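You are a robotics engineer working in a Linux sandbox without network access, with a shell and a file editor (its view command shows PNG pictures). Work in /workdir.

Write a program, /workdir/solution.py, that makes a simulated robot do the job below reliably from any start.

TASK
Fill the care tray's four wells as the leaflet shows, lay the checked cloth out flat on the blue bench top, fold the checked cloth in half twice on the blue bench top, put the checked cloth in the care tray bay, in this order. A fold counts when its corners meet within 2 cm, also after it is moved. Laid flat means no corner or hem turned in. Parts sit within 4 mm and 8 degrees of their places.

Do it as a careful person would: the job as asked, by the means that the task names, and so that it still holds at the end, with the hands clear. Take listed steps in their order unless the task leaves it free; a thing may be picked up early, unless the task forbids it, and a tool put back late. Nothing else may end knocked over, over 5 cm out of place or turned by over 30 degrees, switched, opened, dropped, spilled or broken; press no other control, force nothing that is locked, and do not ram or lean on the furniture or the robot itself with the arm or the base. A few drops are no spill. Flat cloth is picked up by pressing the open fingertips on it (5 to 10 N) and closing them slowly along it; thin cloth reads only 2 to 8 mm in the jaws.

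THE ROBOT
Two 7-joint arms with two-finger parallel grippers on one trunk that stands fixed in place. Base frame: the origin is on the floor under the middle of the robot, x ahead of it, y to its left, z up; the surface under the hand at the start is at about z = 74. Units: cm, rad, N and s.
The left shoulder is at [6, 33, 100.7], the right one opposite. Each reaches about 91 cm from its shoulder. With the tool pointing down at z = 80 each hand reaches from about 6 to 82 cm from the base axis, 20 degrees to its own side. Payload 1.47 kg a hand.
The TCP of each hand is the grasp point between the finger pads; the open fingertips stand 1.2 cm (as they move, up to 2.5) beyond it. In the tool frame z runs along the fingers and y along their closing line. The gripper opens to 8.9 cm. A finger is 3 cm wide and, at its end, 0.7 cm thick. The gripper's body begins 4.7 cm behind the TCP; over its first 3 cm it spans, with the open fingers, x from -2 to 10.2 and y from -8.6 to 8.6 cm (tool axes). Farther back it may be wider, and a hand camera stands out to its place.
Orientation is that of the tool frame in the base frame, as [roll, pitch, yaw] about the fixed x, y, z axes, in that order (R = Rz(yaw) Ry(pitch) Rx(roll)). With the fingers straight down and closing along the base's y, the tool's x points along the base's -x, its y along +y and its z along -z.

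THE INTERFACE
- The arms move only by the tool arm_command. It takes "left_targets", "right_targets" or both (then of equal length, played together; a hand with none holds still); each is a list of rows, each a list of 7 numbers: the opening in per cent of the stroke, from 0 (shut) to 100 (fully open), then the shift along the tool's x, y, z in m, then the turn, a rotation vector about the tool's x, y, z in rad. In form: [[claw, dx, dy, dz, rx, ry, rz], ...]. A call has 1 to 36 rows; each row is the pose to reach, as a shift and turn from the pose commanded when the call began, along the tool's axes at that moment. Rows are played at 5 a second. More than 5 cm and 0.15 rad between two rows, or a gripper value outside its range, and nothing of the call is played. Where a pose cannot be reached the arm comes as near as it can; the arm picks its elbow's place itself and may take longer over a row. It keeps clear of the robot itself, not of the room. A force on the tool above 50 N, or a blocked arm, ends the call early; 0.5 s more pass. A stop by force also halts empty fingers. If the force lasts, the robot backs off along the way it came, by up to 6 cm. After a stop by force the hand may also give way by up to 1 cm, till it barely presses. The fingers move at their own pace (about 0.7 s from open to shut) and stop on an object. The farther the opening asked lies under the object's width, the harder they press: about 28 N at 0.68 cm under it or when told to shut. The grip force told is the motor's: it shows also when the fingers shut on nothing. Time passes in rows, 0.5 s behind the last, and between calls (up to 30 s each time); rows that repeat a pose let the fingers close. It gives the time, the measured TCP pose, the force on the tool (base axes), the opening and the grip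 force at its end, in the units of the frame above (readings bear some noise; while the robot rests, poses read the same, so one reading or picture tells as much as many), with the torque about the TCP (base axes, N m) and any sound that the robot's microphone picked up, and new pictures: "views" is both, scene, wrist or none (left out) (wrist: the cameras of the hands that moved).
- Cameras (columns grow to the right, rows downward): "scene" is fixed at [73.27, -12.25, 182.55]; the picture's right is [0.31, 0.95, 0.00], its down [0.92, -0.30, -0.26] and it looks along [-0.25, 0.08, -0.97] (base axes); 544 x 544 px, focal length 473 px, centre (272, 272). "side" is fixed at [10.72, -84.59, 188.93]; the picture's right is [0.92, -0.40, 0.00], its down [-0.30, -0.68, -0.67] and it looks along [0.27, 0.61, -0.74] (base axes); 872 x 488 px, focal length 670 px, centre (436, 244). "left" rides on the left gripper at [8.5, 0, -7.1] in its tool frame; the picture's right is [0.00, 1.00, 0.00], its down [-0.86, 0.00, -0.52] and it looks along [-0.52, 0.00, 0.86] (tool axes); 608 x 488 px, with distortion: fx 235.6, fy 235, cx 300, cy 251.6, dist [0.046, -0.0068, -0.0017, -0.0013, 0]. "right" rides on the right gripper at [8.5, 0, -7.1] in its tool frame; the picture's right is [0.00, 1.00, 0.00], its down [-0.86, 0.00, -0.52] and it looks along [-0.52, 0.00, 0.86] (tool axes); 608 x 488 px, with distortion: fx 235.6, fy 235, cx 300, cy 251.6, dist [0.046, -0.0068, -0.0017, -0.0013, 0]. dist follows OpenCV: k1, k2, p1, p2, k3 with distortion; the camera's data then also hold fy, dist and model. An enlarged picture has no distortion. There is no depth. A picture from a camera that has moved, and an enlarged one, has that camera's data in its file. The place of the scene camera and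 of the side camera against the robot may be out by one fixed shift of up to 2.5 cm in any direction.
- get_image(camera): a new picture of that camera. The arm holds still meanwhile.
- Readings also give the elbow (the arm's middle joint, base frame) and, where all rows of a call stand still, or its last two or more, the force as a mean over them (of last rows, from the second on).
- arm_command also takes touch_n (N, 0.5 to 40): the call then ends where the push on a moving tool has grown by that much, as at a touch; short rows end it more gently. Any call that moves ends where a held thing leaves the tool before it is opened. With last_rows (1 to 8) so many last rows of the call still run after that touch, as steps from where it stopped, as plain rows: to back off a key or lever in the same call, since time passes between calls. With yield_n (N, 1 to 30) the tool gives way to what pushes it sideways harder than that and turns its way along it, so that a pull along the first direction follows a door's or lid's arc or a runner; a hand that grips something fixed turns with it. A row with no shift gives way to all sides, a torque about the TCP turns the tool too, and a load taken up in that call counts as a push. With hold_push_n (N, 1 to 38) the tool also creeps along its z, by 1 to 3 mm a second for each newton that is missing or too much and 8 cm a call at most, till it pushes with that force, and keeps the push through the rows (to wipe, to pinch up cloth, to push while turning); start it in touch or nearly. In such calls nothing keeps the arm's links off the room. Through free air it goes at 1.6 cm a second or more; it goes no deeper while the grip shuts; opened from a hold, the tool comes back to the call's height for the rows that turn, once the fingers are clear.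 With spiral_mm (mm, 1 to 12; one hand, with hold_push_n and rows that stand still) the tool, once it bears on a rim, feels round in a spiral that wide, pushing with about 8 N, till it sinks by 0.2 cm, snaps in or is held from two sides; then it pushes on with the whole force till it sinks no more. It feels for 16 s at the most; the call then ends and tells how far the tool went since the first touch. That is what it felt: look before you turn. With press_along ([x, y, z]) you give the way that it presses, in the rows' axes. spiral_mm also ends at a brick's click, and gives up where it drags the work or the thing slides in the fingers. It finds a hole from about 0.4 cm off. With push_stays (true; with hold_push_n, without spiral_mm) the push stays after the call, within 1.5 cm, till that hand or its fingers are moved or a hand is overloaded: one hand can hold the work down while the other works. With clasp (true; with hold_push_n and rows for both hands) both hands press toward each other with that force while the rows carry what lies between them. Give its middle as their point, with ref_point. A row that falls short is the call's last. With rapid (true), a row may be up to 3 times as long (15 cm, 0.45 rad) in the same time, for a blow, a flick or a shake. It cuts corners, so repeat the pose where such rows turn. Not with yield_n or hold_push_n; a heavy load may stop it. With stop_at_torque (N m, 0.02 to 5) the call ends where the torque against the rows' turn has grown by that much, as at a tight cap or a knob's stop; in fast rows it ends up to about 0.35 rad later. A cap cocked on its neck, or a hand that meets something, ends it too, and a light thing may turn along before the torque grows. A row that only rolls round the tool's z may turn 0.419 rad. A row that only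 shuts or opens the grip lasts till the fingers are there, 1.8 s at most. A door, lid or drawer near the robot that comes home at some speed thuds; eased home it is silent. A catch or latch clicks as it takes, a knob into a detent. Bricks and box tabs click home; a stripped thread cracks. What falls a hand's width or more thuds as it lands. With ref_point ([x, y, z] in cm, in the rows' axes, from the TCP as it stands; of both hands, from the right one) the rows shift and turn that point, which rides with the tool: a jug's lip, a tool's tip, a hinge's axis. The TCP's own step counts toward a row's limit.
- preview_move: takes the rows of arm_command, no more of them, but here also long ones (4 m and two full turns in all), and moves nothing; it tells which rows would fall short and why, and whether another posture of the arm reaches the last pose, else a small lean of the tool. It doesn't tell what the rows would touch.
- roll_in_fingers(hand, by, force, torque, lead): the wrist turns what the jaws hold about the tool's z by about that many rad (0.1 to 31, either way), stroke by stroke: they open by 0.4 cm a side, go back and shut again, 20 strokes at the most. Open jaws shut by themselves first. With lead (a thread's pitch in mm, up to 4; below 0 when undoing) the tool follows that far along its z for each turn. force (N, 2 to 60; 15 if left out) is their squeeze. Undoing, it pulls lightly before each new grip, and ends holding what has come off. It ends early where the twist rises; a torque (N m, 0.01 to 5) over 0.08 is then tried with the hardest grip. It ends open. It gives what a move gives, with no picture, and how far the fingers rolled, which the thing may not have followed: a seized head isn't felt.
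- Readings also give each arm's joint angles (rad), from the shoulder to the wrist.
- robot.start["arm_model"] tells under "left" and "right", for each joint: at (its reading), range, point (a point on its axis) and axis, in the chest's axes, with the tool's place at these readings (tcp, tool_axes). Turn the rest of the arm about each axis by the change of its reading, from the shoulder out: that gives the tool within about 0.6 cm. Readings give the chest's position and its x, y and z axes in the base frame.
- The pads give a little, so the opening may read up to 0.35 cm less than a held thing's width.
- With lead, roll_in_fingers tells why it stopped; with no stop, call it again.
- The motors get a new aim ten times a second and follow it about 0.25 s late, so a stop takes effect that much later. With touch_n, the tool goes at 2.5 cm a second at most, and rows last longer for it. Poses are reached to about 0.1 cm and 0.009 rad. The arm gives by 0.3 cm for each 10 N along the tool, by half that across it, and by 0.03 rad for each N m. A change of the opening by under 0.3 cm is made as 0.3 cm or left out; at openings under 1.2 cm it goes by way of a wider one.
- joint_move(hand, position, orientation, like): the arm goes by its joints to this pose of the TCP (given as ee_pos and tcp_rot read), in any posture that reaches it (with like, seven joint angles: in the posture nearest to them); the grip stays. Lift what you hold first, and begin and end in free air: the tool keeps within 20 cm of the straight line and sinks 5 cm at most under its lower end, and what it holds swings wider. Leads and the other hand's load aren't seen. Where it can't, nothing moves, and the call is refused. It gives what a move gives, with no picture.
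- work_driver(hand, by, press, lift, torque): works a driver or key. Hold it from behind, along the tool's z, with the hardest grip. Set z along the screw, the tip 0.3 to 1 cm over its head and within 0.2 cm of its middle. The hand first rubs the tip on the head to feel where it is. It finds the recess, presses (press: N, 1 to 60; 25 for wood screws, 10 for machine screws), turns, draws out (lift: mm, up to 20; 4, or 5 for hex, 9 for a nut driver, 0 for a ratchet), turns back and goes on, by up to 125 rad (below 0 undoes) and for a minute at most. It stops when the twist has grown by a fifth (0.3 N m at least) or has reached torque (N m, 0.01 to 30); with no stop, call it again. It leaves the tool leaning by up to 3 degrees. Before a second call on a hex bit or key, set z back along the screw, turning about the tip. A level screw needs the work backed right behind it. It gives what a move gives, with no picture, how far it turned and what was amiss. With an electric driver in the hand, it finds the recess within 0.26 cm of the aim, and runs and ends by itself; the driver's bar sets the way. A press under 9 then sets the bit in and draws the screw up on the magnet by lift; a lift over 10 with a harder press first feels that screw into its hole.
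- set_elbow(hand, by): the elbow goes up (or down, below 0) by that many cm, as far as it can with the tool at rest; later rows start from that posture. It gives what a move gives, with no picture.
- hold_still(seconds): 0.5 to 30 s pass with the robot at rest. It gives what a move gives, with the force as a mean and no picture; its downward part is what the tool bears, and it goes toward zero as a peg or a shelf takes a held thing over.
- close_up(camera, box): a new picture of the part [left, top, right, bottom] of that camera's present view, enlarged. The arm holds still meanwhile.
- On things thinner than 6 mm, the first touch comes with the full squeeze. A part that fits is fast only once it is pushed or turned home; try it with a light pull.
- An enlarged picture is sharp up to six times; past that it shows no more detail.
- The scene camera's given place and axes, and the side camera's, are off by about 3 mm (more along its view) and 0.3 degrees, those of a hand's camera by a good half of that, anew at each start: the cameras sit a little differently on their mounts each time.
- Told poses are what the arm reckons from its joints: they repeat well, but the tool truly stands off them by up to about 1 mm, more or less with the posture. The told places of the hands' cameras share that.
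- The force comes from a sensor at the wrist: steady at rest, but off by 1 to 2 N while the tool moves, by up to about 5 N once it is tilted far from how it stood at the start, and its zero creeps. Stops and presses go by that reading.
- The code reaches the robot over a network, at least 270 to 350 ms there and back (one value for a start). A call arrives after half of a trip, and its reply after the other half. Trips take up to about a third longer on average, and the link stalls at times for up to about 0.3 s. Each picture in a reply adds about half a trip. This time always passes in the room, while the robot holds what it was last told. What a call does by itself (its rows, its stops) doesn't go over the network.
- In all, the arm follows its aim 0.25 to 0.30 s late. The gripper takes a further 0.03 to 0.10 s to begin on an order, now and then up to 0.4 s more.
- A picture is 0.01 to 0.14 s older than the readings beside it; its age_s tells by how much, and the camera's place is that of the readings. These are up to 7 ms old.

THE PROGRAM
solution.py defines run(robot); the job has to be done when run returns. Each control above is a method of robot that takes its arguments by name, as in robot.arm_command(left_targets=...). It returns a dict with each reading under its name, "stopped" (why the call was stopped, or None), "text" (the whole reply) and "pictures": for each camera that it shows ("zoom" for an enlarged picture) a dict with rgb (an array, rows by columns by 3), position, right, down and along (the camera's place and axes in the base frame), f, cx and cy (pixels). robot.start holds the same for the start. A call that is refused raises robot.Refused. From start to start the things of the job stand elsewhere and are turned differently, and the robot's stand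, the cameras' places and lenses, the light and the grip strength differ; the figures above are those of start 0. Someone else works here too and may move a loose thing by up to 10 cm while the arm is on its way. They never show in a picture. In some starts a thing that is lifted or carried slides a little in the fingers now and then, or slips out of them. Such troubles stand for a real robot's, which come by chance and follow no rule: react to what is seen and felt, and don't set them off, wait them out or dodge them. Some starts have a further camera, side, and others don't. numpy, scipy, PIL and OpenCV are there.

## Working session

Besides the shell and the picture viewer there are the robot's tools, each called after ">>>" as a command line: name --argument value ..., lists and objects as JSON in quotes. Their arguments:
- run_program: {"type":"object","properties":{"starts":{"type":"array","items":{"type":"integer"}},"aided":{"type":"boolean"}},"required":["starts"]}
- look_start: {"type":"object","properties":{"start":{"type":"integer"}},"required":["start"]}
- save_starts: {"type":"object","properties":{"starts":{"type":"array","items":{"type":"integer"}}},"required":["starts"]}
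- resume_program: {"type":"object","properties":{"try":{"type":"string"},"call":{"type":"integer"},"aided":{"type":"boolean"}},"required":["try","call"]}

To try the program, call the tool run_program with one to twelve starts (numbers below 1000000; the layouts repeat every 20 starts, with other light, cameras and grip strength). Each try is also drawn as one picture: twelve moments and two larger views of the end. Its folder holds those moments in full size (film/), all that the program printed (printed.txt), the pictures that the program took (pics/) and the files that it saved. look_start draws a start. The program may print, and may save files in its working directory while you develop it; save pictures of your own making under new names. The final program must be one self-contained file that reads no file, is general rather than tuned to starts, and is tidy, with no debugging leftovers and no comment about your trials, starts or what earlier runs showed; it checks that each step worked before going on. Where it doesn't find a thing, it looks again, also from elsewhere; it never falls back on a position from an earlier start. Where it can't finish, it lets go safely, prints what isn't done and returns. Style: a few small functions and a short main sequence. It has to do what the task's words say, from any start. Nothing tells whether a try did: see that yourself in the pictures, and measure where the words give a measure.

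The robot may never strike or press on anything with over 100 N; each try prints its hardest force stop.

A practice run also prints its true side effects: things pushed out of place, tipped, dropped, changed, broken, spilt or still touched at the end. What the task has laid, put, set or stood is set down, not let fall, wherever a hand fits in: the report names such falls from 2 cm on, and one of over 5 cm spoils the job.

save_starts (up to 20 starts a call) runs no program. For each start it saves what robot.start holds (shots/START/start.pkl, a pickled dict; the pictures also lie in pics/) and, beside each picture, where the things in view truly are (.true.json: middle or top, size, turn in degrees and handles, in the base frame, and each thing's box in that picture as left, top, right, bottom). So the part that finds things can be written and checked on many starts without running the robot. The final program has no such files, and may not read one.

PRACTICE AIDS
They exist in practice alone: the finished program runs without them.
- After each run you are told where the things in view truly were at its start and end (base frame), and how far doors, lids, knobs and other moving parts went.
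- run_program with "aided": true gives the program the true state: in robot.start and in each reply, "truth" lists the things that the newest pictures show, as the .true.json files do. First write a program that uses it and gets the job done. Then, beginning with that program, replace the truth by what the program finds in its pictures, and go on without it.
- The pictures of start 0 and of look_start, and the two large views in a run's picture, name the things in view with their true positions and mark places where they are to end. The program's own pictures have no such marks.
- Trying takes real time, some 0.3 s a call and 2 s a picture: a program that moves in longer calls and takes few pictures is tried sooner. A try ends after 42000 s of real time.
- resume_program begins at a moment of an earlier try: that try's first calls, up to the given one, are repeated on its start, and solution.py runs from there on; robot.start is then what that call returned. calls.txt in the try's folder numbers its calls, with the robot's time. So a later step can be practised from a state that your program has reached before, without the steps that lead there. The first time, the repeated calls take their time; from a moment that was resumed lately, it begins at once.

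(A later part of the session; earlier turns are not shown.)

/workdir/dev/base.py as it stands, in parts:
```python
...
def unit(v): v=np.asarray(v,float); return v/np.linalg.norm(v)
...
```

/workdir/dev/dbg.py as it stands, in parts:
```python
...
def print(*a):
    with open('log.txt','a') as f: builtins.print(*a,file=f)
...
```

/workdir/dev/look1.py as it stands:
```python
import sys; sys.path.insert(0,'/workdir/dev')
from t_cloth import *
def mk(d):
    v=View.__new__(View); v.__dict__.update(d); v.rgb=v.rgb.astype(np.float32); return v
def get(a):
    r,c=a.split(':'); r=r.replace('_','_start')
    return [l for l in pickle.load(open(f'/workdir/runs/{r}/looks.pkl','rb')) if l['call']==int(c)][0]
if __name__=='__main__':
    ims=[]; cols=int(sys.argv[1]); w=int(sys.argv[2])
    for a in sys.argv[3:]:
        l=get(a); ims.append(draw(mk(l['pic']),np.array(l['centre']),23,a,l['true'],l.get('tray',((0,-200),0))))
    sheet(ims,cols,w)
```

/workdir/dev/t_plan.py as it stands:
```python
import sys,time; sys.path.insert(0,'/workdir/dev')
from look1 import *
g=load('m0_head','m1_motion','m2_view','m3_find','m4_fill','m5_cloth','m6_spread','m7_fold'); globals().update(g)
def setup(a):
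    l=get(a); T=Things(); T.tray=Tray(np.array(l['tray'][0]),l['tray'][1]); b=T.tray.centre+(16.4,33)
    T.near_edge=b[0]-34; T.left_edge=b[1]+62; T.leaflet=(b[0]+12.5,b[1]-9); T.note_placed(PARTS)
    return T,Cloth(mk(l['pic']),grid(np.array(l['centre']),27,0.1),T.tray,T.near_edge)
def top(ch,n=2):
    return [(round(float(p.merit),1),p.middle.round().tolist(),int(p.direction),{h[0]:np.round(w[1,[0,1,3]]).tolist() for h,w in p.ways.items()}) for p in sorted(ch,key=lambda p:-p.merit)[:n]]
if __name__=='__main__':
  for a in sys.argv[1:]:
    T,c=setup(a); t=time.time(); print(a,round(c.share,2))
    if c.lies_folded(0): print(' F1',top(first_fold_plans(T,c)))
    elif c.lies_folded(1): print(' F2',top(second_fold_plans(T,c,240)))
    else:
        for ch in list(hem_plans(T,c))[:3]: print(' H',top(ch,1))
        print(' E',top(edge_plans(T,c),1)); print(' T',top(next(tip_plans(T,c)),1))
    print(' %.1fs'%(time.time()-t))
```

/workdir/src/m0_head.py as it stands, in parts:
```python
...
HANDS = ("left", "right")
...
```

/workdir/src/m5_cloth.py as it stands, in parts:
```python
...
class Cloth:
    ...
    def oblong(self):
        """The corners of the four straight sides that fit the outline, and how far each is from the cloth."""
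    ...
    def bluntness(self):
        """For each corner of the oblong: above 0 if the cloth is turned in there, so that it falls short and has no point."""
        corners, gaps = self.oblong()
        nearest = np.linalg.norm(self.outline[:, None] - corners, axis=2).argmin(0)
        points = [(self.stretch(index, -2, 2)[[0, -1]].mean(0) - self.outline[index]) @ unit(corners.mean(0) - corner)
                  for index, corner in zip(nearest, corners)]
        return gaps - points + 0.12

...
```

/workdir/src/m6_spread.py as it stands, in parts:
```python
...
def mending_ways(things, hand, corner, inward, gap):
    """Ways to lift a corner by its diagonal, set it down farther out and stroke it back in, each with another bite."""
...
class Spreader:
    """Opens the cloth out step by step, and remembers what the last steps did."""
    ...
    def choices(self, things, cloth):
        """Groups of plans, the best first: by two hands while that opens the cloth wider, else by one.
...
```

```bash
cd /workdir && cat > dev/t_ch.py <<'EOF'
from t_plan import *
for a,mends,held in (('084_101:359',0,[]),('084_101:385',0,[np.array([50,28.])]),('084_100:235',2,[]),('084_96:525',2,[]),('084_102:661',2,[])):
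    T,c=setup(a); S=Spreader(); S.mends=mends; S.held=held; t=time.time()
    for ch in S.choices(T,c):
        p=top(filter(S.is_new,ch),1)
        if p: break
    print(a,round(c.share,2),c.oblong()[0].round().tolist(),np.argmax(c.bluntness()),p,round(time.time()-t,1))
    if mends:
        cs,g=c.oblong(); w=np.argmax(c.bluntness()); print([len(list(mending_ways(T,h,cs[w],unit(cs.mean(0)-cs[w]),g[w]))) for h in HANDS])
EOF
python3 dev/t_ch.py
```

```text
084_101:359 0.26 [[24.0, -20.0], [25.0, -37.0], [41.0, -37.0], [41.0, -19.0]] 0 [(1.6, [48.0, 14.0], 90, {'l': [29.0, -32.0, 47.0]})] 0.3
084_101:385 0.26 [[46.0, -14.0], [59.0, -24.0], [70.0, -11.0], [55.0, -0.0]] 2 [(1.7, [48.0, 14.0], 90, {'l': [52.0, -13.0, 32.0]})] 0.4
084_100:235 1.02 [[29.0, -2.0], [63.0, -4.0], [64.0, 30.0], [30.0, 31.0]] 3 [(3.1, [48.0, 16.0], 0, {'l': [31.0, 1.0, 357.0], 'r': [61.0, -0.0, 182.0]})] 1.1
[3, 3]
084_96:525 0.98 [[38.0, 18.0], [39.0, -15.0], [72.0, -13.0], [71.0, 21.0]] 0 [(-0.0, [54.0, 2.0], 180, {'r': [41.0, -12.0, 362.0], 'l': [69.0, -10.0, 11.0]})] 0.6
[3, 3]
084_102:661 1.02 [[34.0, -1.0], [68.0, -2.0], [68.0, 32.0], [34.0, 33.0]] 2 [(3.3, [49.0, 16.0], 180, {'r': [36.0, 2.0, 359.0], 'l': [66.0, 1.0, -4.0]})] 1.1
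[3, 0]
```

>>> run_program --starts '[104,105,106,107,108,109,110,111,112,113,116,118]' --aided true

```text
start 104: the program ran to its end; ended at 1592 s after 618 calls; force stops 0; side effects: none; picture: runs/096_start104/film.png
truly, at the start (base frame, cm): flax oil bottle middle [72.5, -37.0, 78.9], turned 89.0 degrees; wax tin middle [75.0, -29.1, 75.7], turned 40.0 degrees; scouring salt jar middle [75.0, -15.7, 77.5], turned -99.0 degrees; pot brush middle [58.3, 4.4, 77.5], turned -80.0 degrees; checked cloth middle [55.7, 42.4, 75.8], its own corners [[52.4, 47.2, 74.1], [45.4, 43.4, 75.5], [62.3, 42.5, 74.1], [67.7, 47.9, 74.4]], 25% lying open; blue bench top top [68.0, 10.0, 74.0], turned -90.0 degrees; care tray bay top [48.5, -23.0, 74.6], turned -90.0 degrees; pizza box lid flap middle [55.0, -94.5, 74.1], turned to 0.0 degrees (shut 90.0, open 0.0)
truly, at the end (base frame, cm): flax oil bottle middle [62.4, -14.8, 80.3], turned 95.0 degrees; wax tin middle [62.5, -20.3, 77.1], turned 76.0 degrees; scouring salt jar middle [62.5, -25.8, 78.9], turned -73.0 degrees; pot brush middle [62.4, -31.2, 78.9], turned 103.0 degrees; checked cloth middle [50.3, 9.9, 74.2], its own corners [[66.8, -6.6, 74.3], [66.8, 26.4, 74.1], [34.8, 26.7, 74.1], [36.5, -4.5, 76.0]], 97% lying open; blue bench top top [68.0, 10.0, 74.0], turned -90.0 degrees; care tray bay top [48.5, -23.0, 74.6], turned -90.0 degrees; care tray middle [51.6, -23.0, 75.4], turned -90.0 degrees
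truly, parts that move: pizza box lid flap turns from 90 (shut) to 0 (open) degrees: 0 at the start, 0 to 0 on the way, 0 at the end
RETRY pot brush 126.0; STANDUP pot brush; RETRY pot brush 177.2; STANDUP pot brush; RETRY pot brush 222.1; RETRY pot brush 257.4; STANDUP pot brush; RETRY pot brush 318.0; filled 180 372.0; 187: 26% TIP 90; 209: 40% EDGE 180; 229: 43% EDGE 0; 247: 82% HEM 180; 264: 82% HEM 0; 281: 84% HEM 180; 298: 80% TIP 90; 316: 40% EDGE 0; 336: 60% EDGE FAILED 0; 356: 50% TIP 90; 379: 40% EDGE 0; 397: 65% HEM 180; 415: 63% EDGE 0; 433: 73% HEM 180; 451: 73% EDGE 195; 469: 72% EDGE 0; 487: 93% WIPE 5; 498: 97% WIPE 2; 509: 101% MEND 2.0; 523: 95% WIPE 3; 534: 101% WIPE 2; 545: 101% MEND 2.1; 559: 96% WIPE 4; 570: 101% WIPE 2; 581: 101% FLIP 0; 598: 84% HEM 180; 616: 99% TROUBLE debug cap;

start 105: the program ran to its end; ended at 617 s after 262 calls; force stops 0; side effects: none; picture: runs/096_start105/film.png
truly, at the start (base frame, cm): flax oil bottle middle [76.1, -35.3, 78.9], turned -162.0 degrees; wax tin middle [69.3, -23.1, 75.7], turned -96.0 degrees; scouring salt jar middle [61.2, -20.7, 77.5], turned -159.0 degrees; pot brush middle [75.3, -47.6, 77.5], turned -82.0 degrees; checked cloth middle [62.7, 27.3, 75.7], its own corners [[57.9, 33.8, 74.1], [50.0, 25.6, 74.9], [71.4, 27.6, 74.1], [69.3, 39.1, 74.1]], 31% lying open; blue bench top top [68.0, -10.0, 74.0], turned -90.0 degrees; care tray bay top [48.5, -43.0, 74.6], turned -90.0 degrees; care tray middle [51.6, -43.0, 75.4], turned -90.0 degrees
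truly, at the end (base frame, cm): flax oil bottle middle [62.4, -34.8, 80.3], turned -160.0 degrees; wax tin middle [62.4, -40.3, 77.1], turned -125.0 degrees; scouring salt jar middle [62.5, -45.9, 78.9], turned -111.0 degrees; pot brush middle [62.3, -51.1, 78.9], turned -81.0 degrees; checked cloth middle [48.6, -42.4, 75.1], its own corners [[57.0, -34.5, 75.3], [56.4, -34.2, 74.9], [55.8, -34.4, 74.9], [56.1, -34.6, 74.7]], 25% lying open; blue bench top top [68.0, -10.0, 74.0], turned -90.0 degrees; care tray bay top [48.5, -43.0, 74.6], turned -90.0 degrees; care tray middle [51.6, -43.0, 75.4], turned -90.0 degrees
filled 68 126.6; 75: 31% TIP 70; 92: 41% EDGE 0; 110: 73% HEM 165; 128: 71% HEM 180; 146: 70% HEM 0; 163: 94% WIPE 6; 174: 101% WIPE 2; 185: 102% FOLD1 120; 204: 52% (0.4) FOLD2 195; 225: 27% (1.3) TOW 0.49; 244: 26% (1.2) SEATED 4;

start 106: the program ran to its end; ended at 520 s after 221 calls; force stops 0; side effects: none; picture: runs/096_start106/film.png
truly, at the start (base frame, cm): flax oil bottle middle [63.5, -37.0, 78.9], turned -154.0 degrees; wax tin middle [52.9, -11.5, 75.7], turned -103.0 degrees; scouring salt jar middle [65.8, -28.6, 77.5], turned -156.0 degrees; pot brush middle [60.6, -2.4, 77.5], turned -149.0 degrees; checked cloth middle [50.9, 31.3, 75.4], its own corners [[45.5, 31.2, 74.1], [42.0, 23.6, 74.7], [55.5, 34.8, 74.1], [51.1, 44.0, 74.1]], 30% lying open; blue bench top top [58.0, 0.0, 74.0], turned -90.0 degrees; care tray bay top [38.5, -33.0, 74.6], turned -90.0 degrees; care tray middle [41.6, -33.0, 75.4], turned -90.0 degrees
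truly, at the end (base frame, cm): flax oil bottle middle [52.4, -24.8, 80.3], turned -149.0 degrees; wax tin middle [52.5, -30.3, 77.1], turned -157.0 degrees; scouring salt jar middle [52.5, -35.9, 78.9], turned -110.0 degrees; pot brush middle [52.5, -41.2, 78.9], turned -148.0 degrees; checked cloth middle [38.0, -32.8, 75.0], its own corners [[30.7, -24.6, 74.8], [30.0, -24.8, 74.9], [29.7, -24.8, 75.1], [30.6, -24.8, 74.7]], 28% lying open; blue bench top top [58.0, 0.0, 74.0], turned -90.0 degrees; care tray bay top [38.5, -33.0, 74.6], turned -90.0 degrees; care tray middle [41.6, -33.0, 75.4], turned -90.0 degrees
filled 68 128.7; 73: 31% TIP 90; 92: 30% EDGE 180; 110: 77% HEM 0; 127: 95% WIPE 6; 138: 103% WIPE 2; 149: 103% FOLD1 240; 168: 53% (0.6) FOLD2 195; 189: 28% (1.2) TOW 0.43; 203: 27% (1.0) SEATED 4;

start 107: the program ran to its end; ended at 565 s after 242 calls; force stops 0; side effects: none; picture: runs/096_start107/film.png
truly, at the start (base frame, cm): flax oil bottle middle [65.0, -30.2, 78.9], turned -162.0 degrees; wax tin middle [63.6, -40.9, 75.7], turned 57.0 degrees; scouring salt jar middle [52.6, -4.7, 77.5], turned -157.0 degrees; pot brush middle [49.8, -15.9, 77.5], turned -45.0 degrees; checked cloth middle [51.6, 28.5, 75.7], its own corners [[46.4, 29.5, 74.1], [41.1, 23.2, 75.3], [57.6, 31.5, 74.1], [52.1, 39.7, 74.1]], 27% lying open; blue bench top top [58.0, 0.0, 74.0], turned -90.0 degrees; care tray bay top [38.5, -33.0, 74.6], turned -90.0 degrees; care tray middle [41.6, -33.0, 75.4], turned -90.0 degrees; leaflet middle [79.2, -27.6, 87.3], turned -88.0 degrees
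truly, at the end (base frame, cm): flax oil bottle middle [52.5, -24.8, 80.3], turned -121.0 degrees; wax tin middle [52.5, -30.2, 77.1], turned 104.0 degrees; scouring salt jar middle [52.6, -35.9, 78.9], turned -156.0 degrees; pot brush middle [52.5, -41.1, 78.9], turned 153.0 degrees; checked cloth middle [38.0, -32.8, 75.0], its own corners [[30.2, -24.7, 74.7], [30.6, -24.3, 74.8], [30.4, -24.4, 74.9], [30.5, -24.4, 75.2]], 26% lying open; blue bench top top [58.0, 0.0, 74.0], turned -90.0 degrees; care tray bay top [38.5, -33.0, 74.6], turned -90.0 degrees; care tray middle [41.6, -33.0, 75.4], turned -90.0 degrees
RETRY wax tin 66.1; filled 88 178.6; 93: 28% TIP 90; 112: 48% EDGE 180; 130: 71% HEM 0; 148: 94% WIPE 6; 159: 99% WIPE 2; 170: 99% FOLD1 240; 189: 50% (0.2) FOLD2 195; 210: 26% (0.8) TOW 0.48; 224: 25% (0.6) SEATED 4;

start 108: the program ran to its end; ended at 721 s after 298 calls; force stops 0; side effects: none; picture: runs/096_start108/film.png
truly, at the start (base frame, cm): flax oil bottle middle [76.1, -24.0, 78.9], turned 114.0 degrees; wax tin middle [75.5, -46.4, 75.7], turned 88.0 degrees; scouring salt jar middle [76.5, -32.6, 77.5], turned 84.0 degrees; pot brush middle [61.5, -3.1, 77.5], turned 11.0 degrees; checked cloth middle [58.5, 41.4, 75.8], its own corners [[53.7, 42.2, 74.1], [49.6, 36.0, 75.1], [64.9, 45.5, 74.1], [60.3, 53.4, 74.1]], 26% lying open; blue bench top top [73.0, 0.0, 74.0], turned -90.0 degrees; care tray bay top [53.5, -33.0, 74.6], turned -90.0 degrees; care tray middle [56.6, -33.0, 75.4], turned -90.0 degrees
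truly, at the end (base frame, cm): flax oil bottle middle [67.3, -24.7, 80.3], turned 167.0 degrees; wax tin middle [67.4, -30.1, 77.1], turned 170.0 degrees; scouring salt jar middle [67.4, -35.8, 78.9], turned 143.0 degrees; pot brush middle [67.3, -41.2, 78.9], turned 12.0 degrees; checked cloth middle [53.5, -32.7, 75.0], its own corners [[61.0, -24.2, 75.1], [61.1, -25.0, 74.8], [61.6, -24.8, 75.4], [61.4, -24.2, 75.2]], 26% lying open; blue bench top top [73.0, 0.0, 74.0], turned -90.0 degrees; care tray bay top [53.5, -33.0, 74.6], turned -90.0 degrees; care tray middle [56.6, -33.0, 75.4], turned -90.0 degrees
filled 68 138.3; 75: 27% TIP 70; 97: 27% EDGE FAILED 0; 113: 28% TIP 70; 132: 32% EDGE 0; 150: 66% HEM 180; 167: 92% WIPE 6; 178: 100% WIPE 2; 189: 100% MEND 1.6; 203: 97% WIPE 4; 214: 100% WIPE 2; 225: 100% FOLD1 120; 244: 52% (0.5) FOLD2 195; 265: 27% (1.9) TOW 0.48; 280: 26% (0.9) SEATED 4;

start 109: the program ran to its end; ended at 1358 s after 515 calls; force stops 0; side effects: none; picture: runs/096_start109/film.png
truly, at the start (base frame, cm): flax oil bottle middle [70.5, -28.9, 78.9], turned -106.0 degrees; wax tin middle [72.2, -10.5, 75.7], turned -6.0 degrees; scouring salt jar middle [61.4, -11.1, 77.5], turned -177.0 degrees; pot brush middle [69.2, -43.8, 77.5], turned 105.0 degrees; checked cloth middle [55.7, 36.2, 75.7], its own corners [[48.5, 40.3, 74.1], [44.8, 31.4, 75.0], [59.8, 41.4, 77.7], [57.6, 47.1, 74.1]], 23% lying open; blue bench top top [68.0, 5.0, 74.0], turned -90.0 degrees; care tray bay top [48.5, -28.0, 74.6], turned -90.0 degrees; care tray middle [51.6, -28.0, 75.4], turned -90.0 degrees
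truly, at the end (base frame, cm): flax oil bottle middle [62.4, -19.8, 80.3], turned -39.0 degrees; wax tin middle [62.5, -25.3, 77.1], turned 136.0 degrees; scouring salt jar middle [62.5, -30.9, 78.9], turned 32.0 degrees; pot brush middle [62.5, -36.2, 78.9], turned 105.0 degrees; checked cloth middle [47.9, -27.5, 75.1], its own corners [[55.4, -19.2, 74.9], [55.2, -19.4, 74.7], [55.0, -18.7, 74.8], [53.8, -17.7, 74.7]], 26% lying open; blue bench top top [68.0, 5.0, 74.0], turned -90.0 degrees; care tray bay top [48.5, -28.0, 74.6], turned -90.0 degrees; care tray middle [51.6, -28.0, 75.4], turned -90.0 degrees
filled 70 143.4; 75: 24% TIP 90; 94: 38% EDGE 180; 114: 50% EDGE 0; 132: 78% HEM 180; 150: 83% HEM 0; 168: 80% HEM 180; 186: 82% HEM 0; 204: 80% TIP 90; 222: 42% EDGE 0; 240: 63% HEM 180; 258: 96% WIPE 6; 269: 100% WIPE 2; 280: 101% FOLD1 120; 299: 52% (0.2) FOLD2 195; 320: 28% (4.1) UNDONE; 322: 28% (4.1) TIP FAILED 90; 339: 28% (4.0) TIP 90; 360: 34% TIP 90; 380: 46% TIP 90; 399: 36% EDGE 0; 419: 57% HEM 180; 436: 91% WIPE 6; 447: 100% WIPE 2; 458: 100% FOLD1 120; 477: 51% (0.8) FOLD2 195; 498: 27% (4.0) TOW 0.36; 513: 26% (2.2) TROUBLE debug cap;

start 110: the program ran to its end; ended at 825 s after 338 calls; force stops 0; side effects: none; picture: runs/096_start110/film.png
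truly, at the start (base frame, cm): flax oil bottle middle [71.7, -32.0, 78.9], turned 9.0 degrees; wax tin middle [76.9, -11.2, 75.7], turned -89.0 degrees; scouring salt jar middle [66.7, -9.6, 77.5], turned 69.0 degrees; pot brush middle [56.8, -16.6, 77.5], turned 94.0 degrees; checked cloth middle [61.8, 29.6, 75.7], its own corners [[56.7, 32.2, 74.1], [50.5, 26.9, 75.0], [67.8, 32.3, 74.4], [66.9, 39.3, 74.1]], 26% lying open; blue bench top top [68.0, -5.0, 74.0], turned -90.0 degrees; care tray bay top [48.5, -38.0, 74.6], turned -90.0 degrees; care tray middle [51.6, -38.0, 75.4], turned -90.0 degrees
truly, at the end (base frame, cm): flax oil bottle middle [62.6, -29.8, 80.3], turned 8.0 degrees; wax tin middle [62.6, -35.5, 77.1], turned -35.0 degrees; scouring salt jar middle [62.6, -41.0, 78.9], turned 87.0 degrees; pot brush middle [62.4, -46.5, 78.9], turned 135.0 degrees; checked cloth middle [48.6, -37.8, 75.0], its own corners [[56.6, -30.2, 74.8], [55.9, -29.5, 74.7], [56.2, -29.5, 74.7], [56.0, -29.6, 75.5]], 26% lying open; blue bench top top [68.0, -5.0, 74.0], turned -90.0 degrees; care tray bay top [48.6, -38.2, 74.6], turned -90.0 degrees; care tray middle [51.7, -38.2, 75.4], turned -90.0 degrees
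RETRY scouring salt jar 91.7; SPIRAL pot brush; filled 87 181.1; 94: 28% TIP FAILED 70; 114: 36% TIP FAILED 70; 131: 21% TIP 70; 151: 24% EDGE 0; 171: 43% EDGE 0; 191: 44% EDGE 180; 209: 62% HEM 0; 226: 81% HEM 180; 243: 94% WIPE 6; 254: 102% WIPE 2; 265: 102% FOLD1 120; 284: 52% (0.8) FOLD2 195; 305: 27% (1.4) TOW 0.43; 320: 26% (1.0) SEATED 4;

start 111: the program ran to its end; ended at 503 s after 227 calls; force stops 0; side effects: none; picture: runs/096_start111/film.png
truly, at the start (base frame, cm): flax oil bottle middle [58.4, -43.7, 78.9], turned -39.0 degrees; wax tin middle [50.7, -7.1, 75.7], turned 80.0 degrees; scouring salt jar middle [59.1, -36.5, 77.5], turned -49.0 degrees; pot brush middle [57.6, -21.6, 77.5], turned 89.0 degrees; checked cloth middle [41.1, 31.4, 75.7], its own corners [[36.4, 34.2, 74.1], [30.5, 27.9, 74.7], [46.6, 33.7, 75.7], [49.1, 41.2, 74.4]], 26% lying open; blue bench top top [53.0, 0.0, 74.0], turned -90.0 degrees; care tray bay top [33.5, -33.0, 74.6], turned -90.0 degrees
truly, at the end (base frame, cm): flax oil bottle middle [47.4, -24.7, 80.3], turned -38.0 degrees; wax tin middle [47.5, -30.2, 77.1], turned 70.0 degrees; scouring salt jar middle [47.5, -35.9, 78.9], turned -46.0 degrees; pot brush middle [47.5, -41.2, 78.9], turned 77.0 degrees; checked cloth middle [33.2, -32.7, 75.0], its own corners [[41.4, -24.6, 75.0], [40.7, -24.3, 74.7], [41.1, -25.1, 74.7], [41.3, -25.0, 75.3]], 26% lying open; blue bench top top [53.0, 0.0, 74.0], turned -90.0 degrees; care tray bay top [33.5, -33.0, 74.6], turned -90.0 degrees; care tray middle [36.6, -33.0, 75.4], turned -90.0 degrees; leaflet middle [75.5, -29.0, 87.3], turned -90.0 degrees
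filled 68 127.5; 78: 26% TIP 90; 97: 55% HEM 0; 115: 84% HEM 0; 133: 94% WIPE 6; 144: 100% WIPE 2; 155: 100% FOLD1 120; 174: 51% (0.4) FOLD2 195; 195: 26% (1.5) TOW 0.48; 209: 26% (0.9) SEATED 4;

start 112: the program ran to its end; ended at 528 s after 222 calls; force stops 0; side effects: none; picture: runs/096_start112/film.png
truly, at the start (base frame, cm): flax oil bottle middle [68.7, -9.5, 78.9], turned 19.0 degrees; wax tin middle [58.5, 9.5, 75.7], turned 89.0 degrees; scouring salt jar middle [51.5, 5.1, 77.5], turned -132.0 degrees; pot brush middle [69.7, -21.5, 77.5], turned 146.0 degrees; checked cloth middle [61.8, 43.9, 75.7], its own corners [[56.5, 47.3, 74.1], [48.9, 40.7, 74.7], [69.8, 44.6, 74.1], [68.5, 54.7, 74.1]], 31% lying open; blue bench top top [63.0, 10.0, 74.0], turned -90.0 degrees; care tray bay top [43.5, -23.0, 74.6], turned -90.0 degrees; care tray middle [46.6, -23.0, 75.4], turned -90.0 degrees
truly, at the end (base frame, cm): flax oil bottle middle [57.5, -14.7, 80.3], turned 18.0 degrees; wax tin middle [57.5, -20.2, 77.1], turned 10.0 degrees; scouring salt jar middle [57.5, -25.8, 78.9], turned -131.0 degrees; pot brush middle [57.4, -31.1, 78.9], turned 145.0 degrees; checked cloth middle [43.7, -22.7, 75.0], its own corners [[51.9, -15.0, 74.7], [51.7, -15.2, 75.2], [51.9, -14.8, 75.0], [51.7, -14.7, 74.8]], 25% lying open; blue bench top top [63.0, 10.0, 74.0], turned -90.0 degrees; care tray bay top [43.5, -23.0, 74.6], turned -90.0 degrees; care tray middle [46.6, -23.0, 75.4], turned -90.0 degrees
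filled 68 137.9; 75: 33% TIP 90; 92: 46% EDGE 0; 110: 60% HEM 180; 128: 92% WIPE 6; 139: 101% WIPE 2; 150: 101% FOLD1 120; 169: 52% (0.3) FOLD2 195; 190: 26% (0.8) TOW 0.49; 204: 26% (0.5) SEATED 4;

start 113: the program ran to its end; ended at 999 s after 420 calls; force stops 0; side effects: none; picture: runs/096_start113/film.png
truly, at the start (base frame, cm): flax oil bottle middle [73.5, -32.8, 78.9], turned -6.0 degrees; wax tin middle [67.4, -1.1, 75.7], turned -171.0 degrees; scouring salt jar middle [57.5, 4.4, 77.5], turned -148.0 degrees; pot brush middle [74.3, -18.9, 77.5], turned -163.0 degrees; checked cloth middle [59.9, 40.5, 75.8], its own corners [[54.8, 44.2, 74.1], [47.3, 38.9, 74.8], [66.5, 37.4, 74.1], [67.5, 50.1, 74.2]], 29% lying open; blue bench top top [68.0, 10.0, 74.0], turned -90.0 degrees; care tray bay top [48.5, -23.0, 74.6], turned -90.0 degrees; pizza box lid flap middle [55.0, -94.5, 74.1], turned to 0.0 degrees (shut 90.0, open 0.0)
truly, at the end (base frame, cm): flax oil bottle middle [62.4, -14.6, 80.3], turned -7.0 degrees; wax tin middle [62.4, -20.3, 77.1], turned 106.0 degrees; scouring salt jar middle [62.4, -25.8, 78.9], turned -144.0 degrees; pot brush middle [62.4, -31.1, 78.9], turned -165.0 degrees; checked cloth middle [48.2, -23.5, 75.0], its own corners [[55.5, -14.7, 74.9], [55.3, -15.1, 74.7], [56.1, -15.6, 75.7], [55.3, -15.0, 75.9]], 27% lying open; blue bench top top [68.0, 10.0, 74.0], turned -90.0 degrees; care tray bay top [48.5, -23.0, 74.6], turned -90.0 degrees; care tray middle [51.6, -23.0, 75.4], turned -90.0 degrees
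truly, parts that move: pizza box lid flap turns from 90 (shut) to 0 (open) degrees: 0 at the start, 0 to 0 on the way, 0 at the end
RETRY wax tin 63.4; RETRY wax tin 96.8; filled 105 197.5; 112: 29% TIP 90; 134: 40% TIP FAILED 90; 147: 42% TIP FAILED 90; 164: 43% TIP 90; 188: 31% EDGE 0; 211: 48% EDGE 0; 231: 52% HEM 180; 248: 53% EDGE 0; 268: 60% HEM 180; 286: 95% WIPE 6; 297: 100% WIPE 2; 308: 100% MEND 1.4; 325: 97% WIPE 4; 336: 101% WIPE 2; 347: 101% FOLD1 120; 366: 53% (0.3) FOLD2 195; 387: 27% (1.6) TOW 0.48; 402: 26% (1.1) SEATED 4;

start 116: the program ran to its end; ended at 1150 s after 462 calls; force stops 0; side effects: none; picture: runs/096_start116/film.png
truly, at the start (base frame, cm): flax oil bottle middle [62.7, -53.4, 78.9], turned -92.0 degrees; wax tin middle [70.2, -21.3, 75.7], turned -35.0 degrees; scouring salt jar middle [73.4, -40.7, 77.5], turned 75.0 degrees; pot brush middle [71.9, -33.2, 77.5], turned 45.0 degrees; checked cloth middle [55.4, 29.1, 75.6], its own corners [[51.5, 32.3, 74.1], [43.6, 29.0, 75.2], [61.8, 28.1, 74.1], [64.4, 37.7, 74.3]], 27% lying open; blue bench top top [68.0, -5.0, 74.0], turned -90.0 degrees; care tray bay top [48.5, -38.0, 74.6], turned -90.0 degrees
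truly, at the end (base frame, cm): flax oil bottle middle [62.7, -29.8, 80.3], turned -93.0 degrees; wax tin middle [62.5, -35.4, 77.1], turned -120.0 degrees; scouring salt jar middle [62.4, -40.9, 78.9], turned 71.0 degrees; pot brush middle [62.4, -46.2, 78.9], turned 35.0 degrees; checked cloth middle [48.2, -37.3, 75.0], its own corners [[55.9, -29.2, 75.0], [56.2, -29.6, 75.2], [56.7, -30.2, 74.7], [55.9, -29.3, 74.7]], 27% lying open; blue bench top top [68.0, -5.0, 74.0], turned -90.0 degrees; care tray bay top [48.6, -37.8, 74.6], turned -91.0 degrees; care tray middle [51.6, -37.9, 75.4], turned -91.0 degrees
SPIRAL flax oil bottle; filled 69 146.2; 76: 28% TIP 70; 95: 36% EDGE 180; 113: 70% HEM 0; 130: 93% WIPE 6; 141: 96% WIPE 2; 152: 97% HEM 0; 169: 93% WIPE 6; 180: 96% WIPE 2; 191: 97% HEM FAILED 180; 207: 93% HEM 180; 228: 85% HEM 0; 246: 97% WIPE 6; 257: 101% WIPE 2; 268: 101% FOLD1 120; 287: 52% (0.6) FOLD2 195; 308: 27% (2.9) UNDONE; 310: 27% (2.9) TIP 70; 330: 35% EDGE 0; 350: 61% HEM 180; 367: 87% WIPE 6; 378: 100% WIPE 2; 389: 101% FOLD1 120; 408: 52% (0.7) FOLD2 195; 429: 27% (1.9) TOW 0.44; 444: 26% (1.3) SEATED 4;

start 118: the program ran to its end; ended at 1279 s after 493 calls; force stops 0; side effects: none; picture: runs/096_start118/film.png
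truly, at the start (base frame, cm): flax oil bottle middle [55.9, -57.5, 78.9], turned 161.0 degrees; wax tin middle [53.2, -23.2, 75.7], turned 21.0 degrees; scouring salt jar middle [59.1, -49.4, 77.5], turned -178.0 degrees; pot brush middle [61.5, -9.0, 77.5], turned -175.0 degrees; checked cloth middle [41.7, 27.5, 75.8], its own corners [[38.5, 32.4, 74.1], [30.9, 29.7, 75.2], [48.1, 27.5, 74.9], [52.6, 33.6, 74.1]], 25% lying open; blue bench top top [53.0, -10.0, 74.0], turned -90.0 degrees; care tray bay top [33.5, -43.0, 74.6], turned -90.0 degrees; care tray middle [36.6, -43.0, 75.4], turned -90.0 degrees; leaflet middle [75.7, -46.7, 87.3], turned -90.0 degrees
truly, at the end (base frame, cm): flax oil bottle middle [47.4, -34.9, 80.3], turned 148.0 degrees; wax tin middle [47.5, -40.2, 77.1], turned -10.0 degrees; scouring salt jar middle [47.4, -46.0, 78.9], turned 179.0 degrees; pot brush middle [47.4, -51.1, 78.9], turned -178.0 degrees; checked cloth middle [39.7, 9.2, 75.1], its own corners [[51.1, 12.6, 74.1], [51.1, 3.9, 75.4], [35.6, -9.7, 75.1], [45.0, 17.0, 74.1]], 35% lying open; blue bench top top [53.0, -10.0, 74.0], turned -90.0 degrees; care tray bay top [33.5, -43.0, 74.6], turned -90.0 degrees; care tray middle [36.6, -43.0, 75.4], turned -90.0 degrees; leaflet middle [75.7, -46.7, 87.3], turned -90.0 degrees
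SPIRAL wax tin; filled 69 137.0; 79: 26% TIP 90; 100: 33% EDGE 0; 120: 51% HEM FAILED 180; 136: 51% EDGE 0; 156: 47% HEM 180; 173: 79% HEM 0; 191: 97% WIPE 6; 202: 102% WIPE 2; 213: 103% FOLD1 240; 232: 53% (0.9) FOLD2 195; 253: 29% (1.5) UNDONE; 255: 29% (1.5) TIP 90; 276: 25% TIP 90; 295: 37% EDGE 180; 313: 67% HEM -15; 331: 91% WIPE 6; 342: 100% WIPE 2; 353: 102% MEND 1.6; 370: 96% WIPE 4; 381: 102% WIPE 2; 392: 103% FOLD1 240; 411: 52% (0.7) FOLD2 195; 432: 28% (3.4) 451: 29% (3.9) UNDONE; 453: 29% (3.9) HEM 180; 471: 28% EDGE 180; 491: 36% TROUBLE debug cap;
```

```bash
cd /workdir; cp -r src src_096; cat dev/t_f2.py; python3 dev/t_f2.py 096; cat dev/t_f3.py; python3 dev/t_f3.py 096
```

```text
import sys,re,glob,numpy as np
np.set_printoptions(precision=1,suppress=True,linewidth=200)
for f in sorted(sum((glob.glob(f'/workdir/runs/{a}*/log.txt') for a in sys.argv[1:]),[])):
    L=open(f).read().split('\n'); hang=None
    for i,l in enumerate(L):
        if 'hang t' in l: hang=np.array(eval(re.search(r'corners (\[\[.*\]\])',l).group(1)))
        if l.startswith('FOLD2') and 'FAILED' not in l and 'FOLDED' in L[i+1]:
            k=np.array(eval(L[i+1].split('z ')[1])); d=float(l.split()[1]); u=np.array([np.cos(np.radians(d)),np.sin(np.radians(d))])
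            a=hang[:,:2]@u; a-=a.mean()
            low=[0,1] if a[:2].sum()>0 else [2,3]
            alt=[0,3] if a[[0,3]].sum()>0 else [1,2]
            if a[alt].sum()>a[low].sum(): low=alt
            up=[j for j in range(4) if j not in low]
            b=max(low,key=lambda j:k[j,0]); il=sum(low)-b
            t=[j for j in up if (j-b)%2][0]; iu=sum(up)-t; o=[b,il,iu,t]
            print(f.split('/')[-2],'hang z',hang[o,2]-74,'ahead',a[o],'| final',k[o,0]-k[il,0],'side',np.abs(k[o,1])-abs(k[il,1]),'z',k[o,2],'tail',k[il,0])
096_start105 hang z [3.3 2.8 2.7 3.2] ahead [ 1.7 -0.3 -0.4 -0.9] | final [ 0.8  0.  -0.1  0.2] side [0.3 0.  0.7 1.3] z [0.1 0.3 0.3 0.8] tail -4.4
096_start106 hang z [2.5 2.1 2.9 3.3] ahead [ 1.3  1.1 -0.8 -1.6] | final [0.8 0.  0.4 0.5] side [0.3 0.  0.7 1.1] z [0.1 0.1 0.3 0.4] tail -5.2
096_start107 hang z [3.5 3.4 3.3 4. ] ahead [ 0.7  0.3 -0.1 -0.9] | final [0.6 0.  0.1 0.4] side [0.5 0.  0.5 0.5] z [0.1 0.1 0.3 0.6] tail -3.9
096_start108 hang z [3.8 2.2 2.5 3.6] ahead [ 1.4  1.3 -1.3 -1.4] | final [1.9 0.  0.  0.5] side [0.2 0.  0.4 0.7] z [0.2 0.1 0.4 0.7] tail -5.4
096_start109 hang z [4.1 3.5 0.2 3.8] ahead [ 1.4  0.1 -0.6 -0.9] | final [ 1.2  0.  -3.9 -0.4] side [ 0.1  0.  -2.5 -0.3] z [0.5 0.4 0.1 0.6] tail -3.5
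096_start109 hang z [3.9 2.3 2.2 4.5] ahead [ 3.   0.4 -0.8 -2.6] | final [ 3.1  0.  -0.6  0.1] side [-0.6  0.  -2.1  0.8] z [0.1 0.1 0.1 1. ] tail -4.7
096_start110 hang z [2.5 2.  1.8 2.8] ahead [ 0.7  0.9 -0.5 -1.1] | final [ 1.   0.  -0.4  0.3] side [0.7 0.  0.5 0.6] z [0.2 0.1 0.1 0.7] tail -5.1
096_start111 hang z [2.1 1.7 2.  3.2] ahead [ 0.8 -0.1 -0.3 -0.4] | final [1.2 0.  0.4 1.2] side [0.4 0.  0.8 0.9] z [0.1 0.1 0.4 0.6] tail -5.8
096_start112 hang z [3.6 3.3 3.4 4.4] ahead [ 1.2  1.1 -0.8 -1.5] | final [0.6 0.  0.  0.6] side [0.2 0.  0.5 0.5] z [0.1 0.2 0.4 0.6] tail -3.7
096_start113 hang z [2.7 1.4 2.1 2.9] ahead [ 1.6  1.2 -1.3 -1.5] | final [1.5 0.  0.2 0.5] side [-0.4  0.   0.1  0.8] z [0.1 0.3 1.  1.4] tail -5.6
096_start116 hang z [3.4 2.9 2.2 3.6] ahead [ 0.9  0.4 -0.9 -0.4] | final [ 1.1  0.  -1.3  0.3] side [ 0.4  0.  -1.4 -1.2] z [0.1 0.2 0.9 0.6] tail -4.7
096_start116 hang z [2.7 1.9 1.7 2.9] ahead [ 3.1  1.3 -1.9 -2.5] | final [ 1.4  0.  -0.4  0.4] side [0.9 0.  0.2 0.7] z [0.1 0.1 0.4 0.6] tail -5.6
096_start118 hang z [2.8 1.9 0.1 1. ] ahead [ 2.4  0.5 -1.5 -1.4] | final [ 1.   0.  -2.9 -2.2] side [ 0.6  0.  -2.8 -1.5] z [0.1 0.3 0.1 0.3] tail -5.2
096_start118 hang z [3.3 3.2 0.1 2.9] ahead [ 1.8  1.4 -2.4 -0.8] | final [ 0.5  0.  -3.9 -1. ] side [ 0.3  0.  -2.3 -0.5] z [0.1 0.1 0.1 0.1] tail -4.2
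import sys,re,glob,numpy as np
np.set_printoptions(precision=1,suppress=True,linewidth=200)
for f in sorted(sum((glob.glob(f'/workdir/runs/{a}*/log.txt') for a in sys.argv[1:]),[])):
    L=open(f).read().split('\n'); hang=None; dbl=[]; pre=None
    for i,l in enumerate(L):
        if l.startswith('LOOK'): pre=l; dbl=[]
        if ' doubled ' in l: dbl.append((l.split()[1][0],eval(re.search(r'(\[.*?\])',l).group(1)),float(re.search(r'open ([-\d.]+)',l).group(1))))
        if 'hang t' in l: hang=np.array(eval(re.search(r'corners (\[\[.*\]\])',l).group(1)))
        if l.startswith('FOLD2'):
            k0=np.array(eval(re.search(r'true \S+ (\[\[.*?\]\])',pre).group(1)))
            s='%s %s '%(f.split('/')[-2],re.search(r'call (\d+)',pre).group(1))+' '.join('%s z%.1f ln%s o%.2f'%(h,s[2],np.round(s[5:]).tolist(),o) for h,s,o in dbl)+' pre '+re.search(r'mism (\S+)',pre).group(1)
            if 'FAILED' in l or len(dbl)<2: print(s,'FAILED'); continue
            k=np.array(eval(L[i+1].split('z ')[1])); d=float(l.split()[1]); u=np.array([np.cos(np.radians(d)),np.sin(np.radians(d))])
            a=hang[:,:2]@u; a-=a.mean()
            low=[0,1] if a[:2].sum()>0 else [2,3]
            alt=[0,3] if a[[0,3]].sum()>0 else [1,2]
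            if a[alt].sum()>a[low].sum(): low=alt
            up=[j for j in range(4) if j not in low]
            b=max(low,key=lambda j:k[j,0]); il=sum(low)-b
            t=[j for j in up if (j-b)%2][0]; iu=sum(up)-t; o=[b,il,iu,t]
            out=np.array(dbl[1][1][:2])-dbl[0][1][:2]; out/=np.linalg.norm(out); al=k0[b,:2]-k0[t,:2]; al/=np.linalg.norm(al)
            mid=lambda i,j:(k0[i,:2]+k0[j,:2])/2
            h=np.array(dbl[1][1][:2])
            print(s,'| inset out/in %.1f %.1f'%((mid(b,t)-h)@out,(mid(il,iu)-h)@out),'off out/in %.1f %.1f'%((mid(b,t)-h)@al,(mid(il,iu)-h)@al),'| D %.1f %.1f'%(hang[b,2]-hang[il,2],hang[t,2]-hang[iu,2]),'B %.1f'%(k[b,0]-k[il,0]))
096_start105 204 l z7.5 ln[-0.0, 0.0] o0.43 r z1.2 ln[-10.0, 17.0] o0.53 pre 0.4 | inset out/in 2.0 1.7 off out/in -0.2 0.0 | D 0.5 0.5 B 0.8
096_start106 168 r z7.4 ln[-0.0, -0.0] o0.41 l z1.3 ln[-10.0, -17.0] o0.52 pre 0.6 | inset out/in 2.3 2.1 off out/in 0.2 0.5 | D 0.4 0.4 B 0.8
096_start107 189 r z7.4 ln[0.0, 0.0] o0.57 l z1.3 ln[-10.0, -17.0] o0.57 pre 0.2 | inset out/in 2.3 2.1 off out/in -0.1 -0.1 | D 0.1 0.7 B 0.6
096_start108 244 l z7.3 ln[-0.0, 0.0] o0.39 r z1.2 ln[-10.0, 17.0] o0.45 pre 0.5 | inset out/in 2.1 1.8 off out/in -0.4 -0.1 | D 1.6 1.1 B 1.9
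096_start109 299 l z7.4 ln[-0.0, -0.0] o0.40 r z1.2 ln[-10.0, 17.0] o0.40 pre 0.2 | inset out/in 1.6 1.6 off out/in 0.1 -0.0 | D 0.6 3.6 B 1.2
096_start109 477 l z7.5 ln[-0.0, -0.0] o0.40 r z1.1 ln[-10.0, 17.0] o0.36 pre 0.8 | inset out/in 2.0 2.1 off out/in -0.5 0.0 | D 1.6 2.3 B 3.1
096_start110 284 l z7.4 ln[0.0, 0.0] o0.40 r z1.2 ln[-10.0, 17.0] o0.47 pre 0.8 | inset out/in 2.0 1.6 off out/in 0.6 0.1 | D 0.5 1.0 B 1.0
096_start111 174 l z7.5 ln[0.0, 0.0] o0.41 r z1.2 ln[-10.0, 17.0] o0.51 pre 0.4 | inset out/in 2.2 1.9 off out/in -0.2 -0.3 | D 0.4 1.2 B 1.2
096_start112 169 l z7.5 ln[-0.0, 0.0] o0.46 r z1.1 ln[-10.0, 17.0] o0.61 pre 0.3 | inset out/in 2.0 1.8 off out/in 0.2 0.1 | D 0.3 1.0 B 0.6
096_start113 366 l z7.5 ln[-0.0, -0.0] o0.36 r z1.2 ln[-10.0, 17.0] o0.43 pre 0.3 | inset out/in 1.9 1.7 off out/in 0.4 0.5 | D 1.3 0.8 B 1.5
096_start116 287 l z7.4 ln[-0.0, 0.0] o0.24 r z1.2 ln[-10.0, 18.0] o0.88 pre 0.6 | inset out/in 2.2 1.8 off out/in 0.1 -0.4 | D 0.5 1.4 B 1.1
096_start116 408 l z7.5 ln[-0.0, -0.0] o0.44 r z1.2 ln[-10.0, 17.0] o0.44 pre 0.7 | inset out/in 1.9 1.6 off out/in -0.3 -0.5 | D 0.8 1.2 B 1.4
096_start118 232 r z7.4 ln[-0.0, -0.0] o0.47 l z1.2 ln[-10.0, -17.0] o0.44 pre 0.9 | inset out/in 2.0 1.6 off out/in -0.1 0.2 | D 0.9 0.9 B 1.0
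096_start118 411 r z7.4 ln[-0.0, -0.0] o0.40 l z1.2 ln[-10.0, -17.0] o0.40 pre 0.7 | inset out/in 1.8 1.8 off out/in 0.2 -0.4 | D 0.1 2.8 B 0.5
```

```bash
cd /workdir && python3 dev/look1.py 5 380 096_109:299 096_109:477 096_118:232 096_118:411 096_116:287 096_109:320 096_109:498 096_118:253 096_118:432 096_116:308; grep -n -A14 "LOOK call 232" runs/096_start118/log.txt | cut -c1-260;  grep -n -A14 "LOOK call 299" runs/096_start109/log.txt | cut -c1-260
```

```text
123:LOOK call 232 t 581.6 area 53.4 true 0.52 [[36.7, 19.0, 74.1], [66.2, 2.5, 74.3], [66.4, 2.4, 74.6], [37.5, 19.5, 74.4]] sides [17.2 34.  17.4 34.4] gaps [0.1 0.2 0.5 0.6] mism 0.9 34.0 blunt [-0.9 -0.8 -0.5 -0.3] even 0.44
124-   preview every row is in reach
125-  plan merit 1.2 [48.  4.] 195 {'right': [[44.0, -2.0, 240.0], [64.0, 1.0, 285.0], [42.0, -5.0, 285.0]], 'left': [[51.0, 9.0, 60.0], [61.0, 15.0, 105.0], [38.0, 9.0, 105.0]]}
126-   pinch right [44.3, -1.9, 0.2, -120.0, 0.0, 0.2, 0.2] F [0.5, 0.2, 2.3] open 0.47 ff 14.8 q [0.3, 0.4, 0.4, 2.2, -0.3, 0.6, 3.0]
127-   doubled right [44.3, -2.0, 7.4, -120.0, 0.0, -0.4, -0.2] F [-0.4, -0.1, -0.9] open 0.47 ff 15.3 q [0.3, 0.3, 0.4, 2.1, -0.2, 0.8, 2.9]
128-   doubled left [50.8, 9.3, 1.2, 60.1, 0.0, -10.0, -17.0] F [-1.1, -0.1, 0.4] open 0.44 ff 7.7 q [-0.3, 0.6, 0.7, 2.0, -0.1, 0.7, 1.4]
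129-   hang t 622.4 corners [[61.4, 15.5, 75.9], [64.5, 11.7, 74.1], [63.8, 13.6, 75.0], [59.4, 15.4, 76.8]] open 0.07 top 92.6
130-    right [64.3, 1.0, 17.1, -75.1, 0.0, 14.6, 3.9] F [-0.3, -0.1, -0.6] open 0.44 ff 14.8 q [0.2, 0.6, 0.4, 1.5, -0.4, 0.9, 2.1]
131-    left [60.5, 14.8, 15.8, 105.1, 0.0, 14.4, 3.9] F [-1.0, 0.0, 0.4] open 0.44 ff 8.1 q [-0.1, 0.3, 0.5, 1.9, -0.4, 0.8, 2.5]
132-FOLD2 195
133-  FOLDED ahead/side/z [[-5.2, -8.3, 0.3], [-8.1, -5.5, 0.1], [-7.4, -6.8, 0.3], [-4.2, -8.9, 0.1]]
134-LOOK call 253 t 645.4 area 28.7 true 0.28 [[50.9, 13.4, 74.3], [54.4, 11.4, 74.1], [53.4, 12.5, 74.3], [49.7, 13.7, 74.1]] sides [17.8 17.  17.7 18.6] gaps [0.3 0.2 0.5 1.5] mism 1.5 5.2 blunt [-0.7 -0.9 -0.6  1.1] even 0.44
135-UNDONE
136-LOOK call 255 t 647.5 area 28.7 true 0.28 [[50.9, 13.4, 74.3], [54.4, 11.4, 74.1], [53.4, 12.5, 74.3], [49.7, 13.7, 74.1]] sides [17.8 17.  17.7 18.6] gaps [0.3 0.3 0.5 1.5] mism 1.5 5.2 blunt [-0.6 -0.9 -0.6  1. ] even 0.43
137-   preview every row is in reach
161:LOOK call 299 t 782.4 area 51.9 true 0.51 [[46.1, -4.1, 74.2], [46.1, -3.9, 74.1], [75.3, 12.8, 74.1], [75.1, 12.7, 74.3]] sides [33.6 17.4 33.8 17. ] gaps [0.4 0.6 0.8 1.1] mism 0.2 33.7 blunt [-0.6 -0.4 -0.1  0.7] even 0.43
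162-   preview every row is in reach
163-  plan merit 1.4 [54. 14.] 195 {'left': [[53.0, 17.0, 120.0], [67.0, 25.0, 105.0], [44.0, 19.0, 105.0]], 'right': [[60.0, 6.0, 300.0], [70.0, 11.0, 285.0], [48.0, 5.0, 285.0]]}
164-   pinch left [53.4, 16.9, 0.2, 119.7, 0.0, 0.2, 0.1] F [0.4, -0.3, 1.4] open 0.4 ff 26.6 q [-0.4, 0.6, 0.7, 2.1, -0.6, 0.7, 2.8]
165-   doubled left [53.4, 16.8, 7.4, 120.2, 0.0, -0.1, -0.3] F [0.2, -0.1, 0.6] open 0.4 ff 27.3 q [-0.5, 0.4, 0.8, 2.1, -0.4, 0.8, 2.7]
166-   doubled right [59.9, 5.8, 1.2, -59.9, 0.0, -9.7, 17.2] F [0.0, 0.3, -0.3] open 0.4 ff 28.3 q [0.5, 0.9, 0.0, 1.3, 0.4, 1.0, 1.3]
167-   hang t 818.6 corners [[70.4, 9.6, 78.1], [71.6, 10.0, 77.5], [71.6, 12.9, 74.2], [72.5, 10.8, 77.8]] open 0.08 top 93.6
168-    left [66.5, 24.7, 17.0, 105.4, 0.0, 14.3, 4.1] F [0.2, -0.4, 1.2] open 0.4 ff 26.5 q [-0.5, 0.4, 0.8, 1.8, -0.6, 0.9, 2.4]
169-    right [70.2, 11.0, 15.7, -74.8, 0.0, 20.5, 7.9] F [0.0, 0.2, -0.5] open 0.4 ff 27.6 q [0.8, 0.9, -0.3, 1.0, 0.1, 0.9, 1.9]
170-FOLD2 195
171-  FOLDED ahead/side/z [[-2.3, 9.5, 0.5], [-3.5, 9.4, 0.4], [-7.4, 6.9, 0.1], [-3.9, 9.1, 0.6]]
172-LOOK call 320 t 842.3 area 28.0 true 0.28 [[58.6, 5.4, 74.5], [59.7, 5.8, 74.4], [62.8, 9.2, 74.1], [60.0, 6.2, 74.6]] sides [17.  17.7 18.7 16.9] gaps [0.6 0.7 2.3 0.4] mism 4.1 5.7 blunt [-0.5 -0.5  2.2 -0.4] even 0.41
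173-UNDONE
174-LOOK call 322 t 844.1 area 27.9 true 0.28 [[58.6, 5.4, 74.5], [59.7, 5.8, 74.4], [62.8, 9.2, 74.1], [60.0, 6.2, 74.6]] sides [16.9 17.5 18.6 17.3] gaps [0.4 0.7 2.3 0.6] mism 4.1 5.7 blunt [-0.6 -0.4  2.1 -0.4] even 0.40
175-   preview every row is in reach
```

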